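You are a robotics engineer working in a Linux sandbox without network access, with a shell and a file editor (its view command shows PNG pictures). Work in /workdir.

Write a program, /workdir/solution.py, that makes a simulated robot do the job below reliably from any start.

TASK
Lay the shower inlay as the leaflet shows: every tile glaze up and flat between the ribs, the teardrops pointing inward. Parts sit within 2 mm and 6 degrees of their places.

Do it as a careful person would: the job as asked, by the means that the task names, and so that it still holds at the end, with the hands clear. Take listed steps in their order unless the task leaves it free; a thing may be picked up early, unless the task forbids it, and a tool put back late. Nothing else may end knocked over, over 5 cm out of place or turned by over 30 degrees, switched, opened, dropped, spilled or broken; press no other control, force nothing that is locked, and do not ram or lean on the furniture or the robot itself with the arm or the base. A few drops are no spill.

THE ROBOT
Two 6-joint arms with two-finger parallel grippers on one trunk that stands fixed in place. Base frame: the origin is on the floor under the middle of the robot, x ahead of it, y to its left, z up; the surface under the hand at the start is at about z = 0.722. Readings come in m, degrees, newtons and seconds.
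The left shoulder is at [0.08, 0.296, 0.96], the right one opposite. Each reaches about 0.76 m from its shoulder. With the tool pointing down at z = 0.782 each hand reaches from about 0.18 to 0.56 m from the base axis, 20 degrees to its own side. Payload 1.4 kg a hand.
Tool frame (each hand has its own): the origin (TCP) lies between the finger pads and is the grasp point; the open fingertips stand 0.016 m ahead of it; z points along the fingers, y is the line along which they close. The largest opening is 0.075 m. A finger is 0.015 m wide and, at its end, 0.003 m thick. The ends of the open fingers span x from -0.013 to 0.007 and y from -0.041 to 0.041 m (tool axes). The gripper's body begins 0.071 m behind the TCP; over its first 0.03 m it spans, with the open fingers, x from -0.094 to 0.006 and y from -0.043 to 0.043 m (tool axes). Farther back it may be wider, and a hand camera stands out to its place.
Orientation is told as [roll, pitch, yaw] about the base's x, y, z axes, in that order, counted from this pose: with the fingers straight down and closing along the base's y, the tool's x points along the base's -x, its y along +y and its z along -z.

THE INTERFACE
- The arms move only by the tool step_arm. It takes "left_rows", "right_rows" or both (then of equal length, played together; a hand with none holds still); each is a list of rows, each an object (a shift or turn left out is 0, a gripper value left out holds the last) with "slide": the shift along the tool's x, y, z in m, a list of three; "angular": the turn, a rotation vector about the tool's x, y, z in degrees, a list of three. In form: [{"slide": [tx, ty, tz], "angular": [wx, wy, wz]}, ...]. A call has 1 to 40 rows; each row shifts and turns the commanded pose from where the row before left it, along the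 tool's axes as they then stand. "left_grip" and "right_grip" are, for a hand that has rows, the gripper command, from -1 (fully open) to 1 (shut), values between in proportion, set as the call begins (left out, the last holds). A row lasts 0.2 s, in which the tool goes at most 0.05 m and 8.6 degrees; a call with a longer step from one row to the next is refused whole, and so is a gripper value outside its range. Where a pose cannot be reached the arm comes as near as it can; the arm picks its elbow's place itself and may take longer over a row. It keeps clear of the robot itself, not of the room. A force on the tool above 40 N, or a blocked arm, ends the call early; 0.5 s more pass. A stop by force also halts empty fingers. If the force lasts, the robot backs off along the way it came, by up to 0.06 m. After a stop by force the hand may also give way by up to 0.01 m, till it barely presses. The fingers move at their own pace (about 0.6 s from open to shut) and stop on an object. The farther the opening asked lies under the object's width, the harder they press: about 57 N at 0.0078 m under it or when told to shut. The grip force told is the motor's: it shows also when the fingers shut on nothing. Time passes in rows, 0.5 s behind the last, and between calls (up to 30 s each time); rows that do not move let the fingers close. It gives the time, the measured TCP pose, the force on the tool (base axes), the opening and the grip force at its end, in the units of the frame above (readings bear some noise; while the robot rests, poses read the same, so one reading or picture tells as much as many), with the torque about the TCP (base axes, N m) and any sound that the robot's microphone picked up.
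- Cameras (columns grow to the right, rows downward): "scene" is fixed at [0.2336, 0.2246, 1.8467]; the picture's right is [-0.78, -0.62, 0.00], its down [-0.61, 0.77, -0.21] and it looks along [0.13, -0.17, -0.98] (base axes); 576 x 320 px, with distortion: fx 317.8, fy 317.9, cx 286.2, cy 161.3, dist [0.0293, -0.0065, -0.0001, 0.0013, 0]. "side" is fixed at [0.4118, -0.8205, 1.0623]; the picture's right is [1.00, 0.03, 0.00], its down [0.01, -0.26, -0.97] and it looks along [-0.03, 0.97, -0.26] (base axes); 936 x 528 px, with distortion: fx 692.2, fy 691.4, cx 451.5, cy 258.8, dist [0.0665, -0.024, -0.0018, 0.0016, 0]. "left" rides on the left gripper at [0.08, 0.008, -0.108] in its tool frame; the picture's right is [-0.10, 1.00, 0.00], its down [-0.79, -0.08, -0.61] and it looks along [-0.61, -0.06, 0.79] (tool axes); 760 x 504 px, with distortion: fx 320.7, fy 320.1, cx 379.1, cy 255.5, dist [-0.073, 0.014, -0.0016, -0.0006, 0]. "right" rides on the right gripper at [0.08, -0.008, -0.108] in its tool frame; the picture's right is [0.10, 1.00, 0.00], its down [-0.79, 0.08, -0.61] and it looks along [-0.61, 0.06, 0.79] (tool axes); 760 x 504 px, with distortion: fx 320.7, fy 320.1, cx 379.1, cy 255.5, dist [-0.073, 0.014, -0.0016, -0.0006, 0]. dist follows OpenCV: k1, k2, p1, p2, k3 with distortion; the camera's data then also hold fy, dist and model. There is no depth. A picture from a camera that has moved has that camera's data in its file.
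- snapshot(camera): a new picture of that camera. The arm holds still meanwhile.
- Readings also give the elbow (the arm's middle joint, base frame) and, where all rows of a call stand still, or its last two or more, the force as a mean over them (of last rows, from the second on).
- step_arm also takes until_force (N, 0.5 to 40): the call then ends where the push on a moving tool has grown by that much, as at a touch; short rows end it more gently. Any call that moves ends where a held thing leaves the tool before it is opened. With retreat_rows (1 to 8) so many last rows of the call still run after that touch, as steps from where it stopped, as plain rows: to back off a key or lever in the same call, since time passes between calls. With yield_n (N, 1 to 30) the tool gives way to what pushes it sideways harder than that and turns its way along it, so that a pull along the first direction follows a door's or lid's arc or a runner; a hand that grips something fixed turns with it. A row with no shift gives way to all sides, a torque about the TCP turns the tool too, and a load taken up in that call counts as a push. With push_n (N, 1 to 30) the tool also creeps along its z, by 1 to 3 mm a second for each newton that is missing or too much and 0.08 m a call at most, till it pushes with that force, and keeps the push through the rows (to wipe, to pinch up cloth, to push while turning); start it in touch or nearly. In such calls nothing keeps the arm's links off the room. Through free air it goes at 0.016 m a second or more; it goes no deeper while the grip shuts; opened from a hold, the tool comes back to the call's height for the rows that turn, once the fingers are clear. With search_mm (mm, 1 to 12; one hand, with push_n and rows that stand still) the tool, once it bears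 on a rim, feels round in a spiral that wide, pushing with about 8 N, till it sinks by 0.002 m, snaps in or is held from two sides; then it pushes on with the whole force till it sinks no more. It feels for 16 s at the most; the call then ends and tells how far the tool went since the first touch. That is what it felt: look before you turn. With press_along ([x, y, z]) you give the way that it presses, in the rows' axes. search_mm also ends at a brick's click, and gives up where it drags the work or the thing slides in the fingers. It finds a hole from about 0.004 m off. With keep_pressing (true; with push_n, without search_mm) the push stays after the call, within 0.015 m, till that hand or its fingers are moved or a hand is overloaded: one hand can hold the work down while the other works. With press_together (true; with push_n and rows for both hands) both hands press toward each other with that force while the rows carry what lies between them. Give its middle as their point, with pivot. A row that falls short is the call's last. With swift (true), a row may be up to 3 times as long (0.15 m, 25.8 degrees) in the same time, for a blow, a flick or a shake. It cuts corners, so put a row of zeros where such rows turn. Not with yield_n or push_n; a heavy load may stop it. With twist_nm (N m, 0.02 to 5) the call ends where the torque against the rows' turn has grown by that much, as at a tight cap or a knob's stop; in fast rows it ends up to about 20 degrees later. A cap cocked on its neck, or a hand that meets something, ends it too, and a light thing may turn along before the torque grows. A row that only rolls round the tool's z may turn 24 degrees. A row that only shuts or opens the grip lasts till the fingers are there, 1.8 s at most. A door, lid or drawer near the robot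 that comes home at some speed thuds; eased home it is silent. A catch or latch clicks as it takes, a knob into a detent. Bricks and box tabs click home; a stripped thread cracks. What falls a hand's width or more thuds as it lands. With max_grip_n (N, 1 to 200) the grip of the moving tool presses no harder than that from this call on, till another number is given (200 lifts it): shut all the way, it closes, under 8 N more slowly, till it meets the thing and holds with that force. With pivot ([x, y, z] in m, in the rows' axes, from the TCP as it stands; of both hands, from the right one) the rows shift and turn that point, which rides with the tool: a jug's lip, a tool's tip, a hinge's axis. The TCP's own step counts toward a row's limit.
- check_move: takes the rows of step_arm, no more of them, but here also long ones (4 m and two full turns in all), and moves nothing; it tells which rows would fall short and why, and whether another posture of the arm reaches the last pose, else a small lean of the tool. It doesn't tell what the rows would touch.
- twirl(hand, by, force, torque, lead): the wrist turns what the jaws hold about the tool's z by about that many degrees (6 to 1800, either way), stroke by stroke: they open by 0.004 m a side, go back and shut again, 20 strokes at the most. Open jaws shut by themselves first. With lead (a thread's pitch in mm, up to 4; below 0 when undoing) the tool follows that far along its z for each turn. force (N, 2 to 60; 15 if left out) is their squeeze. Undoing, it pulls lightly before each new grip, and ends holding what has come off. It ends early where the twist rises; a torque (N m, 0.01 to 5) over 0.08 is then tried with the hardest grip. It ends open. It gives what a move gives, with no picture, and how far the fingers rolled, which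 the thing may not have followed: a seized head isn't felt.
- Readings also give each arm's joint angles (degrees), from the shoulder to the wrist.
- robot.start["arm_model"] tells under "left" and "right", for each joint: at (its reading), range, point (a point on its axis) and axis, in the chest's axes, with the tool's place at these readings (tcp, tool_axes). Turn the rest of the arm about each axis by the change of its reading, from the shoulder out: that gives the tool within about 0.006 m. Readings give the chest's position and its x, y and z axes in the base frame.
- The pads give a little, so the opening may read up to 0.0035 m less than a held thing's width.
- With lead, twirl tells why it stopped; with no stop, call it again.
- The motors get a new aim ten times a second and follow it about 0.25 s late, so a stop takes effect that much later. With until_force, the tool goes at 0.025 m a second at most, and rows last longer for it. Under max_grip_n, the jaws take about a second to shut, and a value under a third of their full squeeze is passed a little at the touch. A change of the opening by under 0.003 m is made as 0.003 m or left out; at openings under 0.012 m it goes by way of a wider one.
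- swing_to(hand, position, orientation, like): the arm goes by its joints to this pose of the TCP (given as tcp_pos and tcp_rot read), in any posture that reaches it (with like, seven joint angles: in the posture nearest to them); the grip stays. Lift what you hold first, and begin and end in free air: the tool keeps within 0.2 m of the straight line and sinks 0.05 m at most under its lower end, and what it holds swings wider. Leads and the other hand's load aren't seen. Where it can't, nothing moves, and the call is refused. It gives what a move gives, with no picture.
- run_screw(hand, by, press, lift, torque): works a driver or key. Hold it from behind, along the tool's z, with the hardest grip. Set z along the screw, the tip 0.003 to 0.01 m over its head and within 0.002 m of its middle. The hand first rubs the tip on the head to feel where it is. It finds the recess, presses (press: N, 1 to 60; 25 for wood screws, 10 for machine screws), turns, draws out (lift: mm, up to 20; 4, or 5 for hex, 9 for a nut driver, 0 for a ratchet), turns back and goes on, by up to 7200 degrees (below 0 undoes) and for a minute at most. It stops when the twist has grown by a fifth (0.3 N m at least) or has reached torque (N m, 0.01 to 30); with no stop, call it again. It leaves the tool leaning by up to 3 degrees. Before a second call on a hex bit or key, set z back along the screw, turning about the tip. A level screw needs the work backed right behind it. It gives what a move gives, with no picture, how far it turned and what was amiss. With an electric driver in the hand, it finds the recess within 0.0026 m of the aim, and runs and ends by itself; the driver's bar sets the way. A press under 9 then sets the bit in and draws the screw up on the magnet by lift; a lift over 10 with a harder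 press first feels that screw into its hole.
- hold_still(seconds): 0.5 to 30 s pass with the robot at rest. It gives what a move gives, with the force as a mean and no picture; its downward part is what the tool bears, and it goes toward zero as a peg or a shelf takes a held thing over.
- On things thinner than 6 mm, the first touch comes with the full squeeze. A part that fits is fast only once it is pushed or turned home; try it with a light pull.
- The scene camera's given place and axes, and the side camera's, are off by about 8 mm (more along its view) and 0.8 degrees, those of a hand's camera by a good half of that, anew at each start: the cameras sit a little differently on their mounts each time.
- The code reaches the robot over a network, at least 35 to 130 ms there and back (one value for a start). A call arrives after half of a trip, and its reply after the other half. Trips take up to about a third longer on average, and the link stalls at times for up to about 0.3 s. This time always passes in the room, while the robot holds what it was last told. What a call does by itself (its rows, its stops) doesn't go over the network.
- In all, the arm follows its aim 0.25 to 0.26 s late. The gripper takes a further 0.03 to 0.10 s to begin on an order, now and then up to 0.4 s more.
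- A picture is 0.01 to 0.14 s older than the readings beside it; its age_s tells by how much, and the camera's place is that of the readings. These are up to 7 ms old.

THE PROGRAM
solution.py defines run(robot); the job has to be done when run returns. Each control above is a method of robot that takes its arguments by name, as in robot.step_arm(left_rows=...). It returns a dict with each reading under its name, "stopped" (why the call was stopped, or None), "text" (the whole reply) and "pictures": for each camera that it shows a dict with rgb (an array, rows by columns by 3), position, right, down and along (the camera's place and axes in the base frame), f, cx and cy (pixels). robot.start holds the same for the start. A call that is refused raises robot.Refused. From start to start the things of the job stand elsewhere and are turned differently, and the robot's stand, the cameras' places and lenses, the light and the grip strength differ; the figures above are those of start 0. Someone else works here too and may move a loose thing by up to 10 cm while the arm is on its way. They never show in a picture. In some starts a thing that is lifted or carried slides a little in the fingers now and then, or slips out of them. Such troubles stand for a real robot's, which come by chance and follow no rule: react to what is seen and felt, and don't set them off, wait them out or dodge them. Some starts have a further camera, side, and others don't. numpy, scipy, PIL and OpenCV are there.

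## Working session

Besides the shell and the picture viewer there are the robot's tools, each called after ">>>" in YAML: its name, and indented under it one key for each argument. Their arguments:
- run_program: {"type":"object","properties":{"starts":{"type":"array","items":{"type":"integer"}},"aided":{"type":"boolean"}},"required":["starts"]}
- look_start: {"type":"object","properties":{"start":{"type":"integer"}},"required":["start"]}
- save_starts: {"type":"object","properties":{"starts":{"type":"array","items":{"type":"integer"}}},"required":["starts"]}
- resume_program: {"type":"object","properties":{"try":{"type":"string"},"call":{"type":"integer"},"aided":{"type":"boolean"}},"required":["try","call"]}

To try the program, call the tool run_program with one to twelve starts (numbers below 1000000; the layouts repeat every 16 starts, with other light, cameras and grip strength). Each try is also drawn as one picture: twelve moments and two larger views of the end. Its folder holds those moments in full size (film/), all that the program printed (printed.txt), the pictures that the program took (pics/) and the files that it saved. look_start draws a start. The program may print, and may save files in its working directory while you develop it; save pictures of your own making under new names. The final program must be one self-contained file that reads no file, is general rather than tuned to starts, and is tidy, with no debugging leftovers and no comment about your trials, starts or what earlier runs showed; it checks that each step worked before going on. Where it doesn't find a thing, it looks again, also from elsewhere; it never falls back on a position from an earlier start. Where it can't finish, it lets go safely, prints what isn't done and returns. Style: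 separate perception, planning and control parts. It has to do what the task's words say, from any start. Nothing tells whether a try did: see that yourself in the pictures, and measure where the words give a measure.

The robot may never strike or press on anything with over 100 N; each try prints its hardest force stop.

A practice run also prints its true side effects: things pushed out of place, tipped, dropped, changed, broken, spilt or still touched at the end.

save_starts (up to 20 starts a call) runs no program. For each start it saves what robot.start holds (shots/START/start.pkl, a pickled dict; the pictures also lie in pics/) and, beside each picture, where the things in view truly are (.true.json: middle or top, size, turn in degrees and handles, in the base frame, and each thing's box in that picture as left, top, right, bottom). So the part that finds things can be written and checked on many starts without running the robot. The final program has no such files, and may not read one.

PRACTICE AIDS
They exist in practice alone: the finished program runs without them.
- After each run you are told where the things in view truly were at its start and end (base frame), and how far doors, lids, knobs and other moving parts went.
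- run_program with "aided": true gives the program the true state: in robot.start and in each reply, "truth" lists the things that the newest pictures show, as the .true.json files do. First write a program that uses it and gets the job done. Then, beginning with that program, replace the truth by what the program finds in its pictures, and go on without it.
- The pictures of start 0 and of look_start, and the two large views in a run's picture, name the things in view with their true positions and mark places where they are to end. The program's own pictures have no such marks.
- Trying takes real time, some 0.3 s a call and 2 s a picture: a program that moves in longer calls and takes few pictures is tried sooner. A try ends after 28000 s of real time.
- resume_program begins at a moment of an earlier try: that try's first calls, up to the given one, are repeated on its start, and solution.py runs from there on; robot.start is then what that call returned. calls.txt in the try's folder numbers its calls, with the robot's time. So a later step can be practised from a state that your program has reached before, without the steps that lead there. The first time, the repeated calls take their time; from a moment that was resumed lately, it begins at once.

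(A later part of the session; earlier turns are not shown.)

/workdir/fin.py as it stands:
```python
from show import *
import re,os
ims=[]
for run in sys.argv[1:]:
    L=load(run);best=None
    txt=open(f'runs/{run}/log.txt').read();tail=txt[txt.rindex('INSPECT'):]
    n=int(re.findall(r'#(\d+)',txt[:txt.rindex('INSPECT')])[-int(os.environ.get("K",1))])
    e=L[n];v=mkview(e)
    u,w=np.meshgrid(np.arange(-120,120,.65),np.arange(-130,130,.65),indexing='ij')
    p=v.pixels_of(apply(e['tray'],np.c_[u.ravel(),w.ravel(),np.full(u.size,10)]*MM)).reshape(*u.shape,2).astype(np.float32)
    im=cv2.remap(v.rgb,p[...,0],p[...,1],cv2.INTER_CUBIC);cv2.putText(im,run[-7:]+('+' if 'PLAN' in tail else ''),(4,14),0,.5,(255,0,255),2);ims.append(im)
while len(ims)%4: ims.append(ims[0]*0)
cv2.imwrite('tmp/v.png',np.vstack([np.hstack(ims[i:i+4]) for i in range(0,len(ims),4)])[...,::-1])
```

```bash
cd /workdir && cat src/90_job.py src/80_skills.py
```

```text
# ======================================================================================
# The job
# ======================================================================================

class Job:
    """Works through the leaflet, one checked action at a time."""

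    SECONDS = 5000

    def __init__(self, robot):
        self.hands = [Hand(robot, side) for side in ("left", "right")]
        self.world = World()
        self.planner = Planner(self.world, self.hands)
        self.worker = Worker(self.world, self.hands)

    def go_to_see(self, hand, point, distance, yaw, lean=0):
        self.worker.travel(hand, self.planner.viewpoint(hand, point, distance, yaw * DEG, lean * DEG))

    def measure_mount(self, hand):
        """Find the camera's seat on its hand from the fingers, against other backgrounds if need be."""
        self.worker.park(hand)
        results = []
        while len(results) < 3 and all(score < 0.6 for _, score in results):
            if results:
                hand.move(shift(0.04, -hand.sign * 0.06, -0.02) @ hand.where())
            views = []
            for opening in (WIDEST, 28 * MM):
                hand.set_opening(opening)
                views.append(hand.view())
            results.append(find_mount(views))
        hand.mount, _ = max(results, key=lambda result: result[1])
        hand.set_opening(0, max_grip_n=10)

    def find_tray(self, hand):
        known = [] if self.world.tray is None else [self.world.tray.pose[:2, 3]] * 2
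        points = known + [(0.44, 0.05), (0.44, 0.2), (0.44, -0.12), (0.55, 0.05), (0.33, 0.05)] * 2
        for point, yaw in zip(points, itertools.cycle((-60, -20, -85))):
            with suppress(Trouble):
                self.go_to_see(hand, np.r_[point, FLOOR], 0.3, hand.sign * yaw)
                if self.world.find_tray(hand):
                    return
        raise Trouble("the tray was not found")

    def keep_tray(self, hand):
        if self.world.tray_lost:
            self.world.tray_lost = False
            self.find_tray(hand)

    def prepare(self):
        """Measure each camera's seat, and each arm's errors against the tray; then find the tiles."""
        for hand in self.hands:
            self.measure_mount(hand)
        for hand in self.hands:
            self.find_tray(hand)
            for yaw, lean in ((-100, 0), (0, 15)):
                with suppress(Trouble):
                    self.go_to_see(hand, self.world.tray.pose[:3, 3], 0.2, hand.sign * yaw, lean)
                    self.world.look(hand, search=True)
        self.search(24)

    def search(self, looks):
        """Look round, each time from elsewhere, till every tile is accounted for."""
        for _ in range(looks):
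            if self.world.missing():
                with suppress(Trouble):
                    hand, where = self.planner.lookout()
                    self.keep_tray(hand)
                    self.worker.travel(hand, where)
                    self.world.look(hand, search=True)

    def carry(self, plan):
        """Take a tile and set it down; if it will not go where it should, put it aside."""
        hand = plan.hand
        self.worker.take(plan)
        for attempt in range(5):
            try:
                self.keep_tray(hand)
                self.worker.set_down(plan)
                return plan
            except Trouble:
                hand.wait()
                if attempt == 4 or not hand.load or not hand.holds(hand.load):
                    raise
            if attempt >= 2:
                if plan.slot:
                    plan.slot.failures += 1
                plan = min((self.planner.aside(hand), plan), key=lambda plan: not np.isfinite(plan.cost))

    def act(self, plan):
        if isinstance(plan, Transfer):
            plan = self.carry(plan)
        elif plan.slot:
            plan.slot.nudges += 1
            plan.slot.state = "unsure"
            self.worker.drag(plan)
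        else:
            self.world.lose(self.worker.drag(plan))
        if plan.slot:
            plan.slot.nudges *= isinstance(plan, Drag)
            self.check(plan.hand, plan.slot, (0, 100, -100))
        else:
            self.world.suspect(plan.end.middle(), 0.05, 3)
            self.world.look(plan.hand, search=True)

    def check(self, hand, slot, turns):
        """See whether a tile sits in its slot; unless that is plain, turn the hand and look again."""
        self.world.expect(slot)
        seating = Seating(slot.kind, slot.tile.pose, self.world.bodies())
        for turn in turns:
            if turn:
                self.go_to_see(hand, slot.tile.middle(), 0.19, angles_of(hand.where())[0] / DEG + turn)
            seating.weigh(self.world.look(hand))
            if seating.is_plain():
                break
        self.world.judge(slot, seating)

    def advance(self, step):
        self.keep_tray(self.worker.active())
        for slot in self.world.having("unsure"):
            self.check(self.worker.active(), slot, (30, 100, -100))
        self.search(6)
        if not all(slot.state == "seated" for slot in step):
            plan = self.planner.choose(step)
            if not np.isfinite(plan.cost):
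                raise Trouble("no tile can be had")
            self.act(plan)

    def complete(self, step):
        failures = 0
        while failures < 10 and self.has_time() and not all(slot.state == "seated" for slot in step):
            self.planner.whim = 0.7 * failures
            try:
                self.advance(step)
                failures = 0
            except Trouble:
                failures += 1
                self.let_go()

    def inspect(self):
        """Look over the whole inlay from two sides, and mark the tiles that need a closer look."""
        hand, slots = self.worker.active(), self.world.having("seated")
        seatings = [Seating(slot.kind, slot.tile.pose, self.world.bodies()) for slot in slots]
        for yaw in (-90, 0):
            self.go_to_see(hand, self.world.tray.pose[:3, 3], 0.21, hand.sign * yaw)
            view = self.world.look(hand)
            for seating in seatings:
                seating.weigh(view)
        for slot, seating in zip(slots, seatings):
            if not seating.is_there() or seating.perched(-0.05):
                slot.state = "unsure"

    def has_time(self):
        return max(hand.clock() for hand in self.hands) < self.SECONDS

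    def let_go(self):
        for hand in self.hands:
            with suppress(Trouble):
                self.worker.let_go(hand)

    def work(self):
        self.prepare()
        for step in self.world.steps:
            self.complete(step)
        with suppress(Trouble):
            self.inspect()
        for step in self.world.steps:
            self.complete(step)

    def finish(self):
        """Leave the hands empty and clear, and tell what is not done."""
        self.let_go()
        for hand in self.hands:
            with suppress(Trouble):
                self.worker.park(hand)
        undone = [slot for slot in self.world.slots if slot.state != "seated"]
        for slot in undone:
            print(f"Not done: {slot} ({slot.state}).")
        if not undone:
            print("The inlay is laid.")


def run(robot):
    job = Job(robot)
    try:
        job.work()
    except Trouble as trouble:
        print(f"Stopped: {trouble}.")
    finally:
        job.finish()
# ======================================================================================
# Control: taking, setting down and dragging tiles
# ======================================================================================

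class Worker:
    """The skills of the two hands, each steered by its camera."""

    SQUEEZE = {"octagon": 25, "dot": 20, "strip": 45}
    CRUISE = TABLE + 50 * MM

    def __init__(self, world, hands):
        self.world, self.hands = world, hands

    def active(self):
        return min(self.hands, key=lambda hand: hand.parked)

    def park(self, hand):
        if not hand.parked:
            self.cross(hand, flat(0.33, hand.sign * 0.44, 0.90, hand.sign * 0.3))
            hand.parked = True

    def travel(self, hand, *stops, pace=0.035):
        for other in self.hands:
            if other is not hand:
                self.park(other)
        self.cross(hand, *stops, pace=pace)

    def cross(self, hand, *stops, pace=0.035):
        """Rise clear of the tiles, cross over and come down."""
        level = self.CRUISE + 0.015 * bool(hand.load and hand.load.shape == "strip")
        way = [hand.where(), *stops]
        way = [raised(where, max(level - where[2, 3], 0)) for where in way] + [stops[-1]]
        legs = zip([hand.where()] + way, way)
        way = [end for start, end in legs if norm(twist_between(start, end)) > 2 * MM]
        if way and not hand.move(*way, pace=pace):
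            raise Trouble(f"the {hand.side} hand did not get there")

    def approach(self, hand, tile, where):
        """Come above a pose given in the tile's frame; gives the tile as it is found there, and the view."""
        self.travel(hand, raised(tile.pose @ where, 45 * MM))
        view = self.world.look(hand, search=True)
        if tile in self.world.laid():
            return tile, view
        found = self.world.nearest(tile, 12 * MM)
        if found is None or found.score < 0.55:
            self.world.lose(found or tile)
            raise Trouble("the tile is not where it was")
        found.pose = turned_like(found.pose, tile.pose, tile.symmetry)
        if abs(angles_of(invert(found.pose) @ tile.pose)[0]) > 10 * DEG:
            raise Trouble("the tile has turned")
        return found, view

    def close_in(self, hand, tile, where, tolerance):
        """Bring the hand to a pose given in the tile's frame, picture by picture."""
        for attempt in range(6):
            view = self.world.look(hand)
            if tile in self.world.loose and tile.score < 0.45:
                raise Trouble("the tile is not where it was")
            error = twist_between(view.hand, tile.pose @ where)
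            slack = 1 + 0.15 * attempt
            if (norm(error[3:5]) < tolerance * slack and abs(error[5]) < 1.0 * MM * slack
                    and norm(error[:3]) < 1.8 * DEG * slack or attempt == 5 or hand.blocked()):
                break
            hand.adjust(error * (1 if norm(error[3:]) > 3 * MM else 0.7), rest=1)
        if norm(error[3:5]) > 6 * MM or abs(error[5]) > 4.5 * MM:
            raise Trouble("the fingers did not come to the tile")

    def take(self, plan):
        hand = plan.hand
        hand.set_opening(plan.opening)
        tile, view = self.approach(hand, plan.tile, plan.grasp)
        slide = slide_to_end(view, tile) if tile.shape == "strip" and not tile.fallen else 0.0
        if slide is None:
            self.world.lose(tile)
            raise Trouble("neither end of the strip shows")
        tile.pose = tile.pose @ shift(slide)
        grasp = tile.pose @ plan.grasp
        if abs(slide) > 12 * MM or hand.margin(grasp) < 0:
            raise Trouble("the grasp has to be chosen anew")
        hand.move(raised(grasp, tile.top() - grasp[2, 3] + 6 * MM), pace=0.02)
        self.close_in(hand, tile, plan.grasp, 1.8 * MM)
        hand.set_opening(0, max_grip_n=self.SQUEEZE[tile.shape])
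        self.world.handled.add(tile.kind)
        if not hand.holds(tile):
            if hand.opening() < 3 * MM and tile.shape == "dot" and tile.on_table():
                self.world.mirages.append(tile.middle())
            hand.set_opening(plan.opening)
            self.world.lose(tile)
            raise Trouble("the fingers missed the tile")
        self.world.loose.remove(tile)
        hand.load, hand.grip = tile, settled_grip(hand.where(), tile, plan.grasp)
        tile.in_hand, tile.spread, hand.grip_seen = True, None, False

    def watch_load(self, hand):
        """Look at the tile in the fingers; True if the hand's pose is known from the picture."""
        view = self.world.look(hand)
        if not hand.holds(hand.load):
            raise Trouble("the tile has left the fingers")
        return view.sure

    def steer(self, hand, stage, by_sight):
        """Bring the held tile to a stage of its way down, picture by picture."""
        if stage.push is not None:
            hand.push(stage.push)
            self.watch_load(hand)
        for attempt in range(11):
            if stage.cornered and stage.astray(hand.load.pose):
                return False
            change = stage.correction(hand.load.pose, 1 + 0.06 * attempt, hand.rests())
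            if change is None or attempt == 10 or hand.blocked():
                return change is None or not by_sight
            where = hand.load.pose @ invert(hand.grip)
            hand.adjust(twist_between(where, change @ where), rest=1)
            if not self.watch_load(hand) and by_sight:
                return False

    def set_down(self, plan):
        hand, tile, by_sight = plan.hand, plan.hand.load, plan.slot is not None
        above = raised(descent(hand, plan, self.world)[0].pose, 10 * MM) @ invert(hand.grip)
        inward = (self.world.tray.pose - hand.where())[:2, 3]
        detour = [shift(*0.7 * inward) @ hand.where()] * int(tile.shape == "strip" and inward[0] < -0.12)
        self.travel(hand, *detour, above, pace=0.025)
        if not ((self.watch_load(hand) or not by_sight)
                and all(self.steer(hand, stage, by_sight) for stage in descent(hand, plan, self.world))):
            hand.move(raised(hand.where(), 14 * MM), pace=0.01)
            raise Trouble("the tile did not come to its place")
        self.release(hand)
        self.withdraw(hand)

    def release(self, hand):
        hand.set_opening(hand.opening() + 3.3 * MM if hand.load.fallen else hand.load.width + RELEASE)
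        hand.load = None

    def withdraw(self, hand):
        """Draw the fingers back, upward and along their pads."""
        where = hand.where()
        back = unit(np.array([0, 0, 1]) - where[2, 1] * where[:3, 1])
        hand.move(shift(*35 * MM * back) @ where, pace=0.015)

    def let_go(self, hand):
        """After a mishap: lower whatever is still held till it touches, and come clear."""
        if hand.load:
            if hand.opening() > 5 * MM:
                hand.adjust(np.r_[0, 0, 0, 0, 0, TABLE - hand.where()[2, 3]], until_force=8)
            self.world.suspect(apply(hand.where(), hand.grip[:3, 3]), 0.05, 5)
            self.release(hand)
        if hand.where()[2, 3] < self.CRUISE - 10 * MM:
            self.withdraw(hand)

    def drag(self, plan):
        hand = plan.hand
        hand.set_opening(0, max_grip_n=10)
        where = invert(plan.tile.pose) @ plan.contact
        tile, _ = self.approach(hand, plan.tile, where)
        hover = invert(tile.pose) @ raised(tile.pose @ where, 4 * MM)
        hand.move(raised(tile.pose @ hover, 4 * MM), pace=0.02)
        self.close_in(hand, tile, hover, 1.2 * MM)
        self.world.handled.add(tile.kind)
        gap = (hand.where() - tile.pose @ where)[2, 3]
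        hand.glide([0, 0, -gap - plan.press])
        hand.glide([*(plan.way + 8 * MM * unit(plan.way)), 0])
        hand.glide([*-6 * MM * unit(plan.way) * (tile.shape == "strip"), plan.press + 8 * MM])
        hand.move(raised(hand.where(), 30 * MM), pace=0.015)
        return tile
```

```bash
cd /workdir && python fin.py $(ls runs | grep '^029')
```

```text
(no output)
```

View /workdir/tmp/v.png

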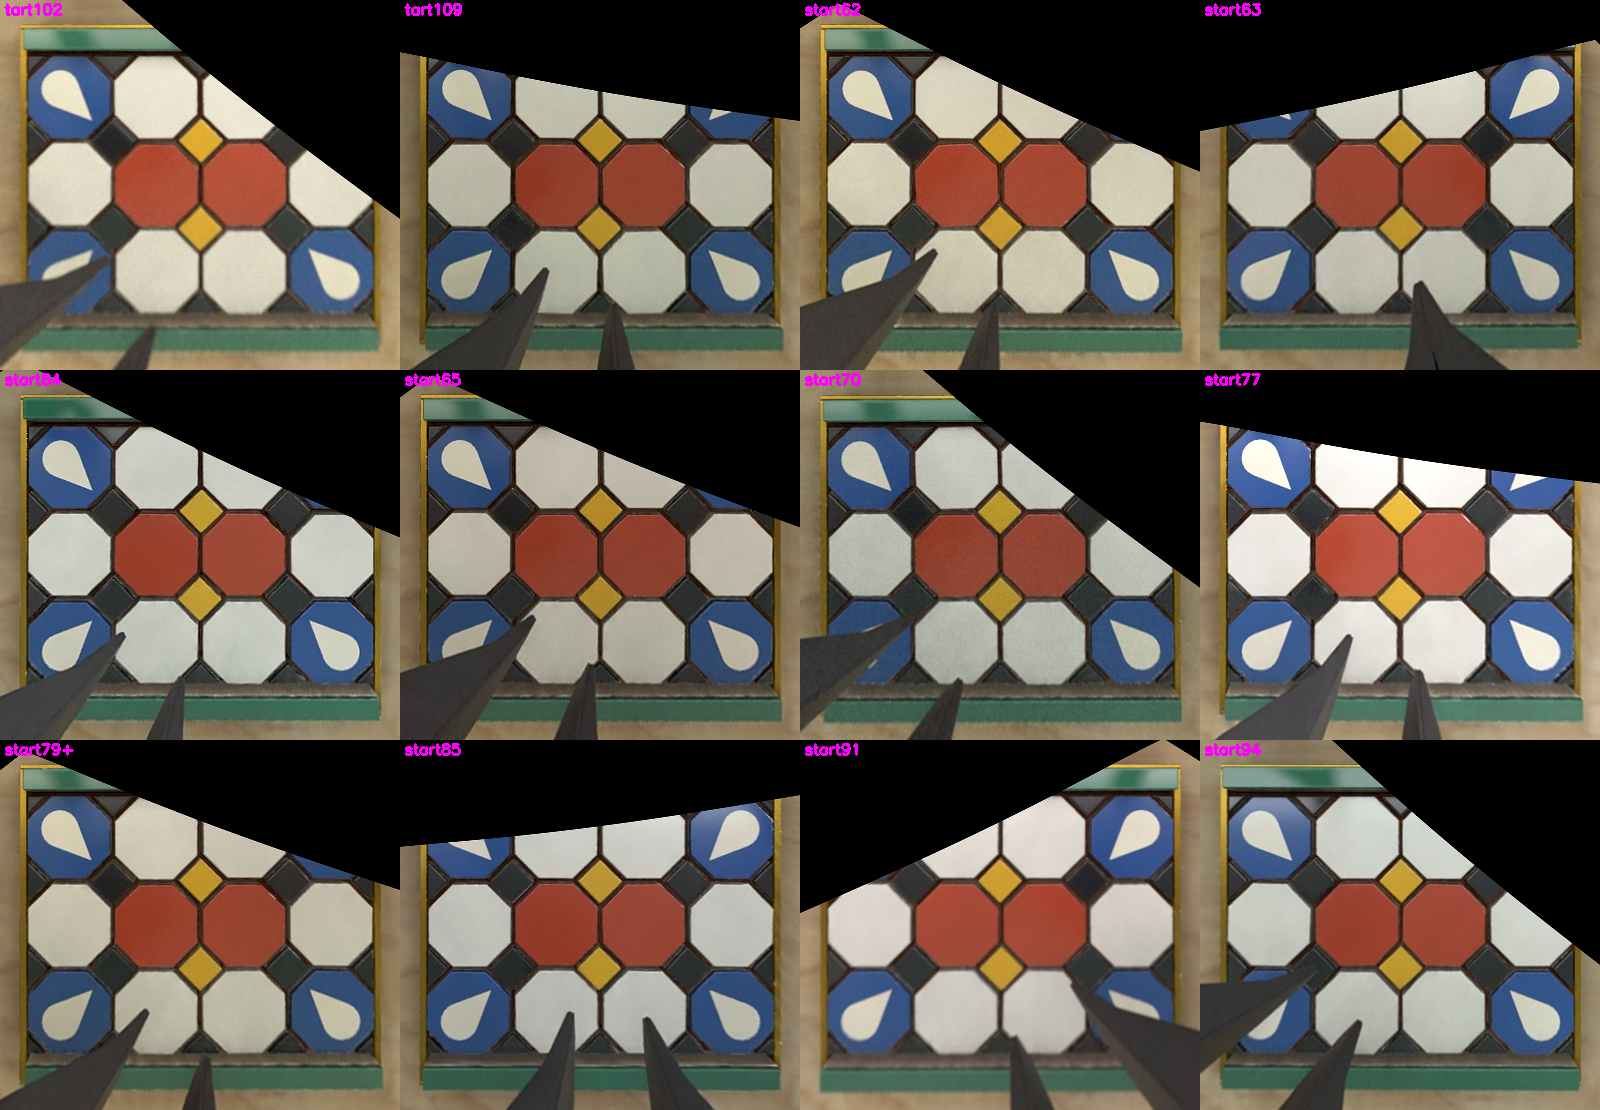

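```bash
cd /workdir && python show.py 029_start79 254,255,257,259,262,266,275,291,297,298,320,321 c && cp tmp/v.png tmp/v1.png; grep -n '#25[3-9]\|#26[0-6]' -A3 runs/029_start79/log.txt | cut -c1-200 | head -70
```

```text
563:  #253 r sure10 s0 d[-0.04 -0.08 -0.02  1.03  0.25  0.45] z16.7 e48
564-    adjust [-0.    0.01 -0.   -0.03 -0.02 -9.03] lag [0.37 1.05 4.68] F [0.3 0.4 1.3]
565-    adjust [ -0.04   0.2   -0.   -79.07  -4.67  -1.13] lag [-2.23  1.47 -1.28] F [ 0.7 -0.1 -0.9]
566-    adjust [-0.   -0.02  0.    0.1   0.03 12.14] lag [-1.83  0.86  0.49] F [ 1.   0.4 -1.2]
567:  #254 r sure00 s0 WAITED d[-0.11 -0.03  0.04  0.42  0.07  0.44] z48.1 e82 loose 1 missing 
568-PLAN take black right 3.10 [ 678.51 -280.14  722.  ] [26.25 -0.    0.  ] grasp [-0. 40.  0.] [0.5 0.  5. ] 33.8 black tile at (28, 57) mm in the tray 0.0s t 1032.1
569:  #255 r sure11 s2 d[ 0.05 -0.08 -0.13  0.49 -0.69  0.22] z53.0 e30 loose 1 missing 
570:  #256 r sure11 s1 d[-0.03  0.01  0.02 -0.21 -0.16 -0.35] z17.3 e32
571-    adjust [ -0.25  -0.13   0.32   1.62  -0.64 -12.32] lag [-1.64  0.53  1.97] F [-2.9  0.   0.2]
572:  #257 r sure10 s0 d[-0.06  0.06  0.03 -0.28 -0.21 -0.65] z4.6 e32
573-  took 19.7 15.5 grip [-2.68  0.   -3.32] [ -0.   -40.17   0.  ]
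574:  #258 r sure11 s1 d[-0.15 -0.07  0.01  0.62 -1.28 -0.26] z44.3 e55 load 1.00/27 g[-2.26 -0.   -3.25][ -0.01 -39.83   0.  ] w19.7
575-    adjust [  0.     0.     0.19   1.08  -0.33 -13.22] lag [-1.69  1.42  2.56] F [-1.  -1.  -0.4]
576:  #259 r sure11 s3 d[-0.16 -0.02  0.19 -0.59  0.29 -0.74] z29.5 e54 load 1.00/12 g[-2.26 -0.   -3.25][ -0.01 -39.83   0.  ] w19.7
577-    adjust [-0.    0.   -0.19  0.61 -1.03  0.  ] lag [-1.47  2.33  3.16] F [ 1.7  1.3 -0.9]
578:  #260 r sure11 s1 d[-0.03 -0.02  0.01 -0.24 -0.53 -0.17] z30.2 e54 load 0.92/18 g[-2.26 -0.   -3.25][ -0.01 -39.83   0.  ] w19.7
579-  steer True z 14.0 err [ 0.58  1.15 -0.15] [0.21 0.41 0.06]
580-    adjust [ 0.   -0.   -0.15  0.22 -0.87 -5.08] lag [-1.31  0.82  2.45] F [ 1.3  1.4 -0.6]
581:  #261 r sure11 s2 d[-0.19 -0.01  0.05 -0.83 -0.11 -0.95] z24.0 e55 load 0.91/25 g[ 1.6  -0.   -3.12][ -0.   -37.49  -0.01] w19.7
582-    adjust [-1.74  1.82 -0.04 -0.98 -0.78  0.14] lag [-1.25  0.87  3.23] F [-2.2 -0.5  0.6]
583:  #262 r sure11 s1 d[-0.1  -0.    0.06  0.05 -0.65 -0.17] z25.8 e51 load 0.92/25 g[ 2.04  0.   -2.9 ][  0.   -35.25  -0.02] w19.7
584-    adjust [-1.69  1.8  -0.03 -0.81  0.01 -3.5 ] lag [-1.2   1.86  5.25] F [ 2.6  1.5 -1.5]
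585:  #263 r sure11 s3 d[-0.07 -0.02 -0.04  0.76 -1.85 -0.8 ] z24.1 e46 load 0.72/25 g[ 6.92  0.   -2.9 ][  0.01 -36.94  -0.03] w19.7
586-    adjust [ 0.96 -1.09  0.13 -3.93 -1.23 -4.79] lag [1.39 2.53 7.07] F [-2.6 -3.   4.5]
587:  #264 r sure11 s6 d[-0.   -0.22  0.08  0.54 -1.    0.53] z22.3 e51 load 0.60/13 g[ 6.92  0.   -2.9 ][  0.01 -36.94  -0.03] w19.7
588-    adjust [-0.    0.    0.15 -3.36 -0.91 -3.18] lag [4.39 3.8  9.91] F [-0.6  0.4  7.1]
589:  #265 r sure11 s2 d[-0.11 -0.12 -0.04  0.69 -0.83  0.32] z22.4 e52 load 0.67/18 g[ 6.98  0.   -2.9 ][  0.01 -36.94  -0.03] w19.7
590-    adjust [-0.18  1.34  0.03 -3.54 -1.03 -3.17] lag [ 7.84  4.78 12.86] F [-2.8 -3.2  6.4]
591:  #266 r sure11 s4 d[-0.09 -0.15  0.09  0.47 -0.63  0.08] z22.4 e52 load 0.82/18 g[ 6.85 -0.   -3.51][  0.01 -38.84  -0.02] w19.7
592-  steer False z 8.5 err [ 4.14 -1.42  2.93] [-0.24 -0.67 -0.75]
593-TROUBLE the tile did not come to its place
594-  #267 r sure11 s4 d[-0.06  0.09  0.08 -0.26 -0.22 -1.3 ] z36.8 e56 load 1.00/26 g[-1.99 -0.   -3.42][  0.02 -37.8   -0.04] w19.7
```

View /workdir/tmp/v1.png

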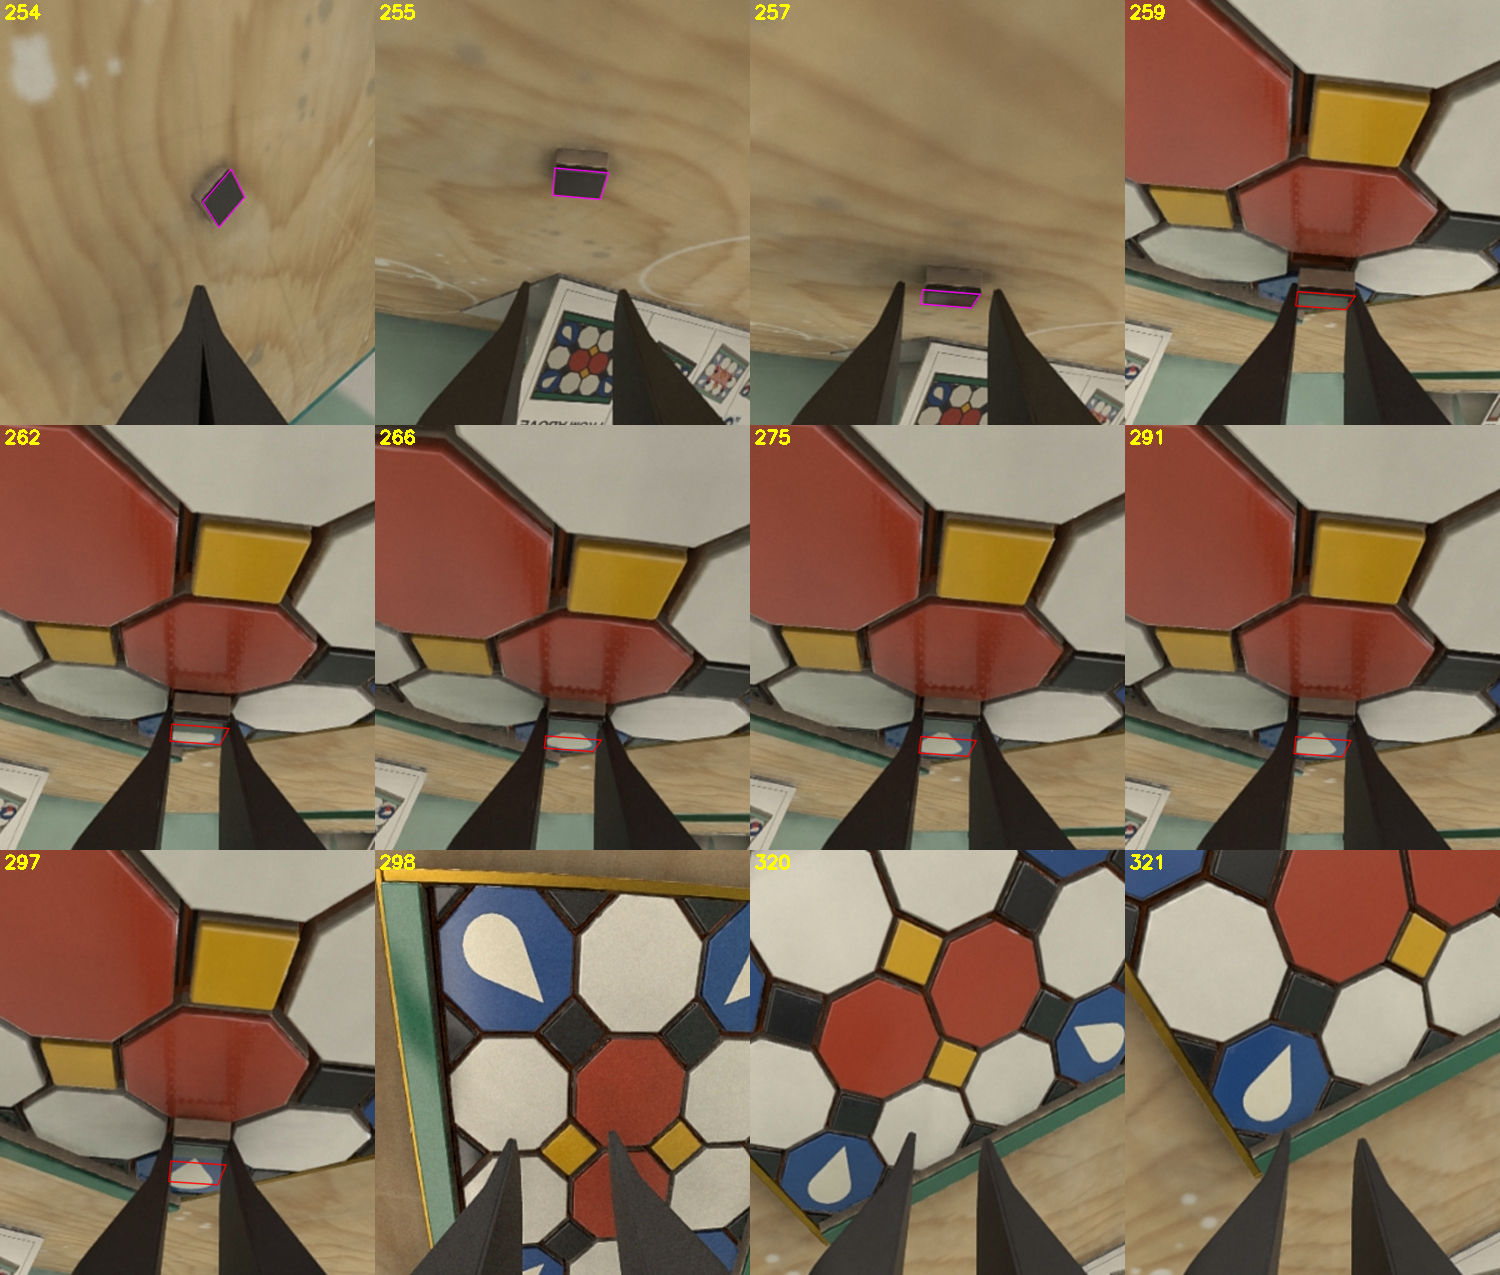

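```bash
cd /workdir && cat src/65_plans.py
```

```text
# ======================================================================================
# Planning: grasps, transfers and drags
# ======================================================================================

DEPTHS = {"octagon": 5 * MM, "dot": 5 * MM, "strip": 6.5 * MM}
RELEASE = 5 * MM
LOWEST = 6 * MM
STRIP_ROLLS = np.array([0, 4, -4, 8, -8, 12, -12, 16, -16]) * DEG
# A fallen strip is let go tilted past its balance; this is its pose then, from the upright one.
RIGHTING = (shift(0, SIZES["strip"][1] / 2, MM) @ pose(attitude(0.0, 0.0, 58 * DEG))
            @ shift(0, SIZES["strip"][2] / 2))


def grasp_pose(shape, face, lean, offset, roll, opening, depth):
    """The hand in the tile's frame, with the part of the pads that touches centred on it."""
    _, width, height = SIZES[shape]
    bearing = depth * (1 / np.tan(max(21 * DEG + lean, 21 * DEG)) - np.tan(lean)) / 3
    bearing += 2 * MM * max(-lean / (21 * DEG), 0)
    sine, cosine = abs(np.sin(roll)), np.cos(roll)
    wanted = depth * (1 - cosine) + width / 2 * sine
    possible = (height - depth - (opening / 2 + 3 * MM) * sine - 1.2 * MM) / cosine
    middle = flat(0, 0, 0, face * 2 * np.pi / SYMMETRY[shape]) @ shift(-offset - bearing, 0, height - depth)
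    return middle @ pose(attitude(0.0, 0.0, roll)) @ pose(attitude(0.0, lean), (0, 0, -min(wanted, possible)))


class Grasps:
    """The ways to take a tile of one shape, by style, face and hold.

    The hold (lean and offset) lasts till the tile is set down. The style (roll, opening and
    depth) matters only for taking it, as the tile turns flush with the pads. After a steep
    roll or on a shallow grasp a strip does so only in part, which is too rough to lay it with.
    """

    def __init__(self, shape):
        width, depth = SIZES[shape][1], DEPTHS[shape]
        if shape == "strip":
            offsets = np.array([45, 60, 75, 90]) * MM
            styles = [(roll * DEG, width + play * MM, depth, (roll / 14) ** 2 + (13 - play) / 10)
                      for roll in (0, 8, -8, 15, -15, 21, -21, 26, -26) for play in (13, 9)]
            styles += [(roll * DEG, width + 13 * MM, 4 * MM, 5.0) for roll in (0, 10, -10, 20, -20)]
        else:
            offsets = [0.0]
            styles = [(0.0, width + play * MM, part * depth, (13 - play) / 12 + 5 * (1 - part))
                      for play in (13, 7) for part in (1, 0.65)]
        holds = list(itertools.product(np.arange(-15, 41, 5) * DEG, offsets))
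        self.poses = np.array([[[grasp_pose(shape, face, *hold, *style[:3]) for hold in holds]
                                for face in range(SYMMETRY[shape])] for style in styles])
        rolls, self.openings, depths, self.style_costs = np.array(styles).T
        self.rough = (np.abs(rolls) > 18 * DEG) | (depths < depth) & (shape == "strip")
        best, breadth = np.array((-5, 16) if shape == "strip" else (-12, 35)) * DEG
        self.hold_costs = np.array([((lean - best) / breadth) ** 2 + (offset / 0.08) ** 4
                                    for lean, offset in holds])


GRASPS = {shape: Grasps(shape) for shape in SIZES}


def settled_grip(hand_pose, tile, grasp):
    """The tile's pose in the hand once the pads have centred it and turned it flush."""
    face = attitude(angles_of(grasp)[0])[:, 1]
    grip = invert(hand_pose) @ tile.pose
    normal = grip[:3, :3] @ face
    spot = grasp[:3, 3] - face * (grasp[:3, 3] @ face)
    edges = apply(grip, [[*(spot + side * face * tile.width / 2)[:2], tile.height] for side in (-1, 1)])
    turn = Rotation.from_rotvec(np.cross(normal, (0, 1, 0)) / np.sqrt(normal[1])).as_matrix()
    grip = about(edges[edges[:, 2].argmin()], pose(turn)) @ grip
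    grip[1, 3] = 0
    return grip


class Stage:
    """A pose on a tile's way down, and how near a point of the tile has to come to its place.

    The limits are in millimetres along, across, below and above, and in degrees of tilt and yaw.
    The leeway is the height over the pose that will do once the hand rests on something. A
    stage may begin with a push against a stop; while cornered, the point is not steered sideways.
    """

    def __init__(self, where, limits, point=(0, 0, 0), leeway=0.0, push=None):
        self.pose, self.point, self.leeway = where, shift(*point), leeway
        self.limits = np.array(limits) * [MM, MM, MM, MM, DEG, DEG]
        self.axes = attitude(angles_of(where)[0])
        self.push, self.cornered = push, False

    def astray(self, where, slack=1.0):
        miss = ((self.pose - where) @ self.point)[:3, 3] @ self.axes
        return norm(miss[:2] / self.limits[:2]) > slack

    def correction(self, where, slack, resting):
        """The change of pose that brings a tile nearer, or None if it is near enough."""
        here, limits = where @ self.point, self.limits * slack
        error = twist_between(here, self.pose @ self.point)
        tilt, level = norm(error[:2]), -max(limits[3], self.leeway * resting) < error[5] < limits[2]
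        if level and not self.astray(where, slack) and tilt < limits[4] and abs(error[2]) < limits[5]:
            return None
        error *= np.repeat((tilt > 0.55 * self.limits[4], 1, not self.cornered, not level), (2, 1, 2, 1))
        error *= np.where(np.abs(error) > np.repeat((DEG, 2 * MM), 3), 0.95, 0.7)
        return displace(here, error) @ invert(here)


def strip_stages(hand, goal, tray):
    """A strip's near end dips into the channel and is pushed into its corner; then it comes level.

    The more slanting the camera's sight of that end is, the farther from the corner it dips in.
    """
    end = np.sign(invert(hand.grip)[0, 3])
    inward = np.sign((invert(goal) @ tray.pose)[1, 3])
    rolled = goal @ pose(attitude(0.0, 0.0, STRIP_ROLLS))
    margins = hand.margin(raised(rolled, 0.02) @ invert(hand.grip))
    roll = STRIP_ROLLS[np.argmax(np.minimum(margins, 7 * DEG))]
    tip = np.array([end * hand.load.length / 2, 0, 0])
    sight = (invert(hand.grip) @ hand.mount)[:3, 3] - tip
    gap = 4 + 4 * np.clip(end * sight[0] / sight[2], 0, 1)

    def stage(height, back, aside, pitch, limits):
        turn = about(tip, pose(attitude(0.0, -end * pitch * DEG) @ attitude(0.0, 0.0, roll)))
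        lift = height * MM + hand.load.width / 2 * abs(np.sin(roll))
        where = goal @ shift(-end * back * MM, inward * aside * MM, lift) @ turn
        return Stage(where, limits, tip, RIM - 2.5 * MM - lift)

    hover = stage(13, gap, 1.3, 4, (2, 0.9, 1.5, 3, 1.4, 0.4))
    dip = stage(3.5, gap, 1.0, 4, (2.5, 1.4, 2.5, 1.5, 1.4, 0.5))
    home = stage(3, -0.7, -0.4, 3.5, (3.8, 2.2, 3.5, 2.5, 1.6, 0.35))
    level = stage(1.2, -0.7, -0.4, 0, (4.2, 2.4, 2.5, 1.6, 1.2, 0.5))
    home.push = goal[:3, :3] @ [end * (gap + 4), -inward * 4, 0] * MM
    home.cornered = level.cornered = True
    return [hover, dip, home, level]


def descent(hand, plan, world):
    """The stages by which the tile in a hand comes down to where it is let go."""
    tile = hand.load
    if plan.slot is None:
        if not tile.fallen:
            return [Stage(raised(plan.goal, 1.5 * MM), (4, 4, 1.5, 1.5, 2.5, 4), leeway=6 * MM)]
        far = plan.goal[:3, :3] @ [-np.sign(invert(hand.grip)[0, 3]), 0, 0]
        dipped = displace(plan.goal, np.r_[np.cross((0, 0, 1), far) * DEG, 0, 0, 2.5 * MM])
        return [Stage(dipped, (4, 4, 1.5, 1.5, 1, 4), leeway=6 * MM),
                Stage(plan.goal, (12,) * 6, push=np.array([0, 0, -5 * MM]))]
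    goal = turned_like(world.place_of(plan.slot), plan.goal, tile.symmetry)
    if tile.shape == "strip":
        return strip_stages(hand, goal, world.tray)
    heights = np.arange(LOWEST, 13 * MM, 0.25 * MM)
    hands = np.array([raised(goal, height) for height in heights]) @ invert(hand.grip)
    gaps = clearance(hands, hand_points(tile.width + RELEASE), world.obstacles())
    height = heights[np.argmax(np.minimum(gaps, 1.5 * MM))]
    return [Stage(raised(goal, 14 * MM), (1.5, 1.5, 2.5, 4, 1.8, 2)),
            Stage(raised(goal, height), (0.55, 0.55, 1.2, 2, 1.8, 1.2))]


def drag_spot(tile, along, direction):
    """Where to press on a tile so that it does not tip; a strip is drawn sideways by its back edge."""
    heading = direction @ tile.pose[:2, :2]
    if tile.shape != "strip":
        return np.r_[heading * (tile.width / 2 - 14 * MM), tile.height]
    hooked = abs(heading[1]) > 0.3
    return np.array([along, -np.sign(heading[1]) * hooked * (tile.width / 2 + 3 * MM), tile.height])


def dragged(tile, spot, step):
    """Where a tile comes when a fingertip that rests at a spot on it takes a small step."""
    arm = tile.pose[:2, :2] @ spot[:2]
    turn = (arm[0] * step[1] - arm[1] * step[0]) / ((tile.length / 3.7) ** 2 + arm @ arm)
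    return tile.twin(shift(*step) @ about(apply(tile.pose, spot), flat(0, 0, 0, turn)) @ tile.pose)


class Transfer:
    """A hand takes a tile by a grasp and sets it down at a goal, in a slot or on the table."""

    def __init__(self, cost=np.inf, hand=None, tile=None, grasp=None, opening=None, goal=None):
        self.cost, self.hand, self.tile = cost, hand, tile
        self.grasp, self.opening, self.goal = grasp, opening, goal
        self.slot = self.end = None


class Drag:
    """A hand presses its shut fingertips on a tile and draws it along a way."""

    def __init__(self, cost=np.inf, hand=None, tile=None, contact=None, way=None, press=None):
        self.cost, self.hand, self.tile = cost, hand, tile
        self.contact, self.way, self.press = contact, way, press
        self.slot, self.end = None, tile


def cheapest(plans):
    return min(plans, key=lambda plan: plan.cost, default=Transfer())


class Planner:
    """Chooses the next tile, the hand and the way, for the world as it is now."""

    EASY = 4.0
    DETOUR = 1.5

    def __init__(self, world, hands):
        self.world, self.hands = world, hands
        self.random = np.random.default_rng(0)
        self.whim = 0.0

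    def choose(self, slots):
        """The next thing to do toward filling these slots; its cost is infinite if there is none."""
        for slot in self.world.having("perched"):
            plan = self.nudge(slot)
            if np.isfinite(plan.cost):
                return plan
        stray, kinds = self.world.stray(), [slot.kind for slot in slots if slot.state == "empty"]
        tiles = [stray] if stray else [tile for tile in self.world.loose if tile.kind in kinds]
        slots = [slot for slot in self.world.having("empty") if slot.kind in [tile.kind for tile in tiles]]
        if not slots:
            return Transfer()
        places = [self.places(slot.kind, self.world.place_of(slot), stray) for slot in slots]
        table = [[self.transfer(tile, picks, *place)
                  if tile.kind == slot.kind and tile.kind in kinds and not tile.fallen
                  else Transfer() for slot, place in zip(slots, places)]
                 for tile, picks in zip(tiles, map(self.picks, tiles))]
        costs = np.array([[min(plan.cost, 50 + 50 * (tile.kind != slot.kind))
                           + 0.3 * norm(tile.middle() - self.world.place_of(slot)[:3, 3])
                           + 10 * min(slot.failures, 3)
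                           for slot, plan in zip(slots, row)] for tile, row in zip(tiles, table)])
        pairs = sorted(zip(*linear_sum_assignment(costs)), key=lambda pair: costs[pair])
        for i, j in pairs:
            plan = table[i][j]
            plan.slot = slots[j]
            if plan.cost > self.EASY and tiles[i].kind == slots[j].kind:
                plan = cheapest([plan, self.drag(tiles[i], places[j]), self.restage(tiles[i], places[j])])
            if np.isfinite(plan.cost):
                return plan
        return self.shove(stray) if stray else self.make_room(tiles[pairs[0][0]])

    def pose_costs(self, hand, hands, opening, obstacles, room):
        """What it costs to work at each pose: infinite out of reach or too near an obstacle."""
        costs = np.full(hands.shape[:-2], np.inf)
        chance = hand.arm.stretch(hands) < 0.03
        hands = hands[chance]
        if len(hands):
            readings = hand.calibration.to_read(hands)
            margin = np.minimum(hand.arm.margin(readings), hand.arm.margin(raised(readings, 0.04)) + 3 * DEG)
            gap, trunk = clearance(hands, hand_points(opening), obstacles), trunk_clearance(readings)
            cost = (np.maximum(1 - margin / (20 * DEG), 0) ** 2 * 1.5 + np.maximum(0.02 - trunk, 0) * 100
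                    + np.maximum(hand.arm.stretch(readings) / (4 * MM) + 3, 0) ** 2
                    + np.maximum(room + 2 * MM - gap, 0) / (4 * MM)
                    + self.whim * self.random.random(len(hands)))
            fits = (margin > 3 * DEG) & (gap > room) & (trunk > 3 * MM)
            fits &= jut(hands) < np.maximum(self.world.farthest(), hands[:, 0, 3] + 0.03)
            costs[chance] = np.where(fits, cost, np.inf)
        return costs

    def picks(self, tile, but=None, rough=False):
        """For each hand, by face and hold: the cost and the style of the best way to take a tile."""
        grasps, obstacles = GRASPS[tile.shape], self.world.obstacles(but or tile)
        results = []
        for hand in self.hands:
            costs = np.full(grasps.poses.shape[:3], np.inf)
            for opening in set(grasps.openings):
                styles = (grasps.openings == opening) & (rough | ~grasps.rough)
                hands = tile.pose @ grasps.poses[styles]
                costs[styles] = self.pose_costs(hand, hands, opening, obstacles, 1.8 * MM)
                if not tile.on_table():
                    costs[styles] += self.pose_costs(hand, hands, tile.width, obstacles, MM) / 4
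            costs += grasps.style_costs[:, None, None] + norm(tile.pose[:2, 3] - hand.arm.base[:2])
            results.append((costs.min(0), costs.argmin(0)))
        return results

    def places(self, kind, goal, but=None):
        """The goal and, for each hand, by face and hold: the cost of setting a tile down there."""
        shape, in_tray = SHAPES[kind], goal[2, 3] > FLOOR - MM
        rolls = STRIP_ROLLS if shape == "strip" and in_tray else np.zeros(1)
        above = raised(goal, (LOWEST + 2 * MM) * in_tray) @ pose(attitude(0.0, 0.0, rolls))
        hands, obstacles = above[:, None, None] @ GRASPS[shape].poses[0], self.world.obstacles(but)
        extra = (rolls[:, None, None] / (8 * DEG)) ** 2 + GRASPS[shape].hold_costs * (1 if in_tray else 0.1)
        return goal, [(self.pose_costs(hand, hands, SIZES[shape][1] + RELEASE, obstacles, MM) + extra).min(0)
                      for hand in self.hands]

    def transfer(self, tile, picks, goal, places):
        """The best way, over both hands and the turns at which the tile looks the same."""
        grasps, count, plans = GRASPS[tile.shape], SYMMETRY[tile.shape], []
        for turn in range(tile.symmetry):
            turned = goal @ flat(0, 0, 0, turn * 2 * np.pi / count)
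            swing = abs(angles_of(invert(tile.pose) @ turned)[0])
            for hand, (taking, styles), setting in zip(self.hands, picks, places):
                total = taking + np.roll(setting, -turn, axis=0) + 0.2 * swing
                index = np.unravel_index(total.argmin(), total.shape)
                style = styles[index]
                plans.append(Transfer(total[index], hand, tile, grasps.poses[style][index],
                                      grasps.openings[style], turned))
        return cheapest(plans)

    def free_places(self, tile):
        """Poses on the table beside the tray where the tile would have room, the nearest first."""
        centre, others = self.world.tray.pose[:2, 3], self.world.obstacles(tile)
        offsets = itertools.product(np.arange(-0.08, 0.17, 0.03), np.arange(-0.54, 0.55, 0.03))
        for point in centre + sorted(offsets, key=lambda offset: norm(np.array(offset))):
            for yaw in np.arange(8 if tile.shape == "strip" or tile.kind == "blue" else 1) * 45 * DEG:
                there = Tile(tile.kind, flat(*point, TABLE, yaw))
                outline = there.footprint()
                if (outline[:, 0].min() > centre[0] - 0.12 and np.abs(outline[:, 1]).max() < 0.56
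                        and all(gap_between(outline, other) > 0.02 for other, _ in others)):
                    yield there

    def restage(self, tile, place, away_from=None):
        """Carry a tile to a free place from which it is easier to lay."""
        picks, plans = self.picks(tile, rough=True), []
        if min(costs.min() for costs, _ in picks) == np.inf:
            return Transfer()
        spots = (there for there in self.free_places(tile)
                 if away_from is None or gap_between(there.footprint(), away_from.footprint()) > 0.08)
        for there in itertools.islice(spots, 240):
            goal = there.pose @ RIGHTING if tile.fallen else there.pose
            plan = self.transfer(tile, picks, *self.places(tile.kind, goal, tile))
            if np.isfinite(plan.cost):
                then = self.transfer(there, self.picks(there, tile), *place).cost
                plan.cost += self.DETOUR + (then if tile.on_table() and not tile.fallen else min(then, 20))
                plan.end, plan.grasp = there, raised(plan.grasp, 1.2 * MM * tile.fallen)
                plans.append(plan)
            if len(plans) == 40:
                break
        return cheapest(plans)

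    def aside(self, hand):
        """Set the tile in a hand down on the nearest free place that the hand reaches well."""
        tile, obstacles, plans = hand.load, self.world.obstacles(), []
        turns = pose(attitude(np.arange(8 if tile.shape != "strip" else 1) * 45 * DEG))
        for there in itertools.islice(self.free_places(tile), 400):
            goals = there.pose @ turns
            hands = raised(goals, MM) @ invert(hand.grip)
            costs = self.pose_costs(hand, hands, tile.width + RELEASE, obstacles, MM)
            goal = goals[costs.argmin()]
            plans.append(Transfer(costs.min() + 3 * norm((goal - tile.pose)[:2, 3]), hand, tile, goal=goal))
            plans[-1].end = tile.twin(goal)
        return cheapest(plans)

    def make_room(self, stuck):
        """Carry off the nearest neighbour of a tile that can be neither taken nor dragged."""
        others = [tile for tile in self.world.loose if tile is not stuck]
        for tile in sorted(others, key=lambda tile: gap_between(tile.footprint(), stuck.footprint()))[:4]:
            slots = [slot for slot in self.world.slots if slot.kind == tile.kind]
            slot = min(slots, key=lambda slot: slot.state != "empty")
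            plan = self.restage(tile, self.places(tile.kind, self.world.place_of(slot)), stuck)
            if np.isfinite(plan.cost):
                return plan
        return Transfer()

    def contact(self, tile, spot, way):
        """The best drag with the fingertips at this spot of a tile, by the hand's poses alone."""
        options = range(-105, 106, 15), range(-10, 31, 10), (0, 15, -15, 30, -30, 40, -40, 48, -48, 55, -55)
        yaws, leans, rolls = np.array(list(itertools.product(*options))).T * DEG
        point, obstacles, plans = apply(tile.pose, spot), self.world.obstacles(tile), []
        press = (7 if abs(spot[1]) > tile.width / 2 else 4) * MM
        for hand in self.hands:
            out = point[:2] - hand.arm.base[:2]
            turns = attitude(np.arctan2(out[1], out[0]) + yaws, leans, rolls)
            lowest = np.outer(-np.sign(rolls), [0, 2.7 * MM, 0])
            hands = pose(turns, point - np.einsum("nij,nj->ni", turns, lowest))
            costs = (leans ** 2 + rolls ** 2) * 1.5 + 0.1 * np.abs(yaws) + norm(out)
            for there in (hands, shift(*way) @ hands):
                costs += self.pose_costs(hand, raised(there, 4 * MM), 0, obstacles, 2 * MM) / 2
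            plans.append(Drag(costs.min(), hand, tile, hands[costs.argmin()], way, press))
        return cheapest(plans)

    def nudge(self, slot):
        """Draw a tile that has come to rest on a rib into its pocket, by a spot that has far to go."""
        tile = slot.tile
        spots = circle(0.2, 16) * [tile.length, tile.width]
        points = carry_outline(tile.pose, spots)
        ways = carry_outline(self.world.place_of(slot), spots) - points
        best = np.argmax(norm(ways) - 0.2 * ((points - tile.pose[:2, 3]) * unit(ways)).sum(1))
        plan = self.contact(tile, np.r_[spots[best], tile.height], ways[best] + 2 * MM * unit(ways[best]))
        plan.slot, plan.press = slot, (2.5 + slot.nudges) * MM
        return plan

    def shove(self, tile):
        """Draw a tile that cannot be taken where it lies some way, best onto what it leans on."""
        plans = []
        for direction in circle(1, 12):
            spot = drag_spot(tile, self.random.uniform(-0.04, 0.04), direction)
            plan = self.contact(tile, spot, 0.02 * direction)
            plan.cost += 6 * np.clip(direction @ tile.pose[:2, 2], -0.2, 0.2) + 4 * self.random.random()
            plans.append(plan)
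        return cheapest(plans)

    def shortfall(self, tile):
        """By about how far a tile lies beyond an easy grasp."""
        spots = apply(tile.pose, np.outer(np.linspace(-1, 1, 5) * (tile.length - tile.width) / 3, (1, 0, 0)))
        outs = np.array([spots[:, :2] - hand.arm.base[:2] for hand in self.hands])
        return (norm(outs) - 0.56 - 0.04 * np.abs(unit(outs) @ tile.pose[:2, 0])).min()

    def slides(self, tile, spot, direction):
        """The ways that a tile can be dragged in this direction, each with where it ends."""
        centre = self.world.tray.pose[0, 3]
        others = [(other, min(gap_between(tile.footprint(), other), 6 * MM))
                  for other, _ in self.world.obstacles(tile)]
        start, ends = tile.footprint(), []
        for count in range(1, 10):
            tile = dragged(tile, spot, 0.01 * direction)
            outline = tile.footprint()
            if (outline[:, 0].min() < min(start[:, 0].min(), centre - 0.12)
                    or outline[:, 0].max() > max(start[:, 0].max() + 0.012, centre + 0.22)
                    or np.abs(outline[:, 1]).max() > max(np.abs(start[:, 1]).max(), 0.47)
                    or any(gap_between(outline, other) < least for other, least in others)):
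                break
            ends.append((0.01 * count * direction, tile))
        return ends[::-2]

    def drag(self, tile, place):
        """Drag a tile to where it is easier to take, or at least nearer."""
        options, now = [], self.shortfall(tile)
        alongs = np.array([-100, -55, 0, 55, 100]) * MM if tile.shape == "strip" else [0]
        for along, direction in itertools.product(alongs if tile.on_table() else [], circle(1, 12)):
            spot = drag_spot(tile, along, direction)
            for way, there in self.slides(tile, spot, direction):
                if self.shortfall(there) < max(now - 8 * MM, 0):
                    options.append((self.shortfall(there), spot, way, there))
        plans = []
        for short, spot, way, there in sorted(options, key=lambda option: option[0])[:80]:
            plan = self.contact(tile, spot, way)
            if np.isfinite(plan.cost):
                plan.end, then = there, self.transfer(there, self.picks(there, tile), *place).cost
                plan.cost = (2 * self.DETOUR + 0.3 * plan.cost + 5 * norm(way) + 20 * tile.fallen
                             + min(then, 20 + 100 * max(short, 0)))
                plans.append(plan)
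        return cheapest(plans)

    def viewpoint(self, hand, point, distance, yaw, lean=0.0):
        return viewpoint(hand, point, distance, yaw, lean, self.world.farthest())

    def lookout(self):
        """A hand and a pose that show the part of the table that is known least."""
        point = self.world.least_known()
        hand = min(self.hands, key=lambda hand: norm(point[:2] - hand.arm.base[:2]) + 0.08 * hand.parked)
        out = point[:2] - hand.arm.base[:2]
        yaw = np.arctan2(out[1], out[0]) + self.random.uniform(-70, 70) * DEG
        distance = self.random.uniform(0.2, 0.26) if self.world.handled else 0.29
        return hand, self.viewpoint(hand, point, distance, yaw, -5 * DEG)
```

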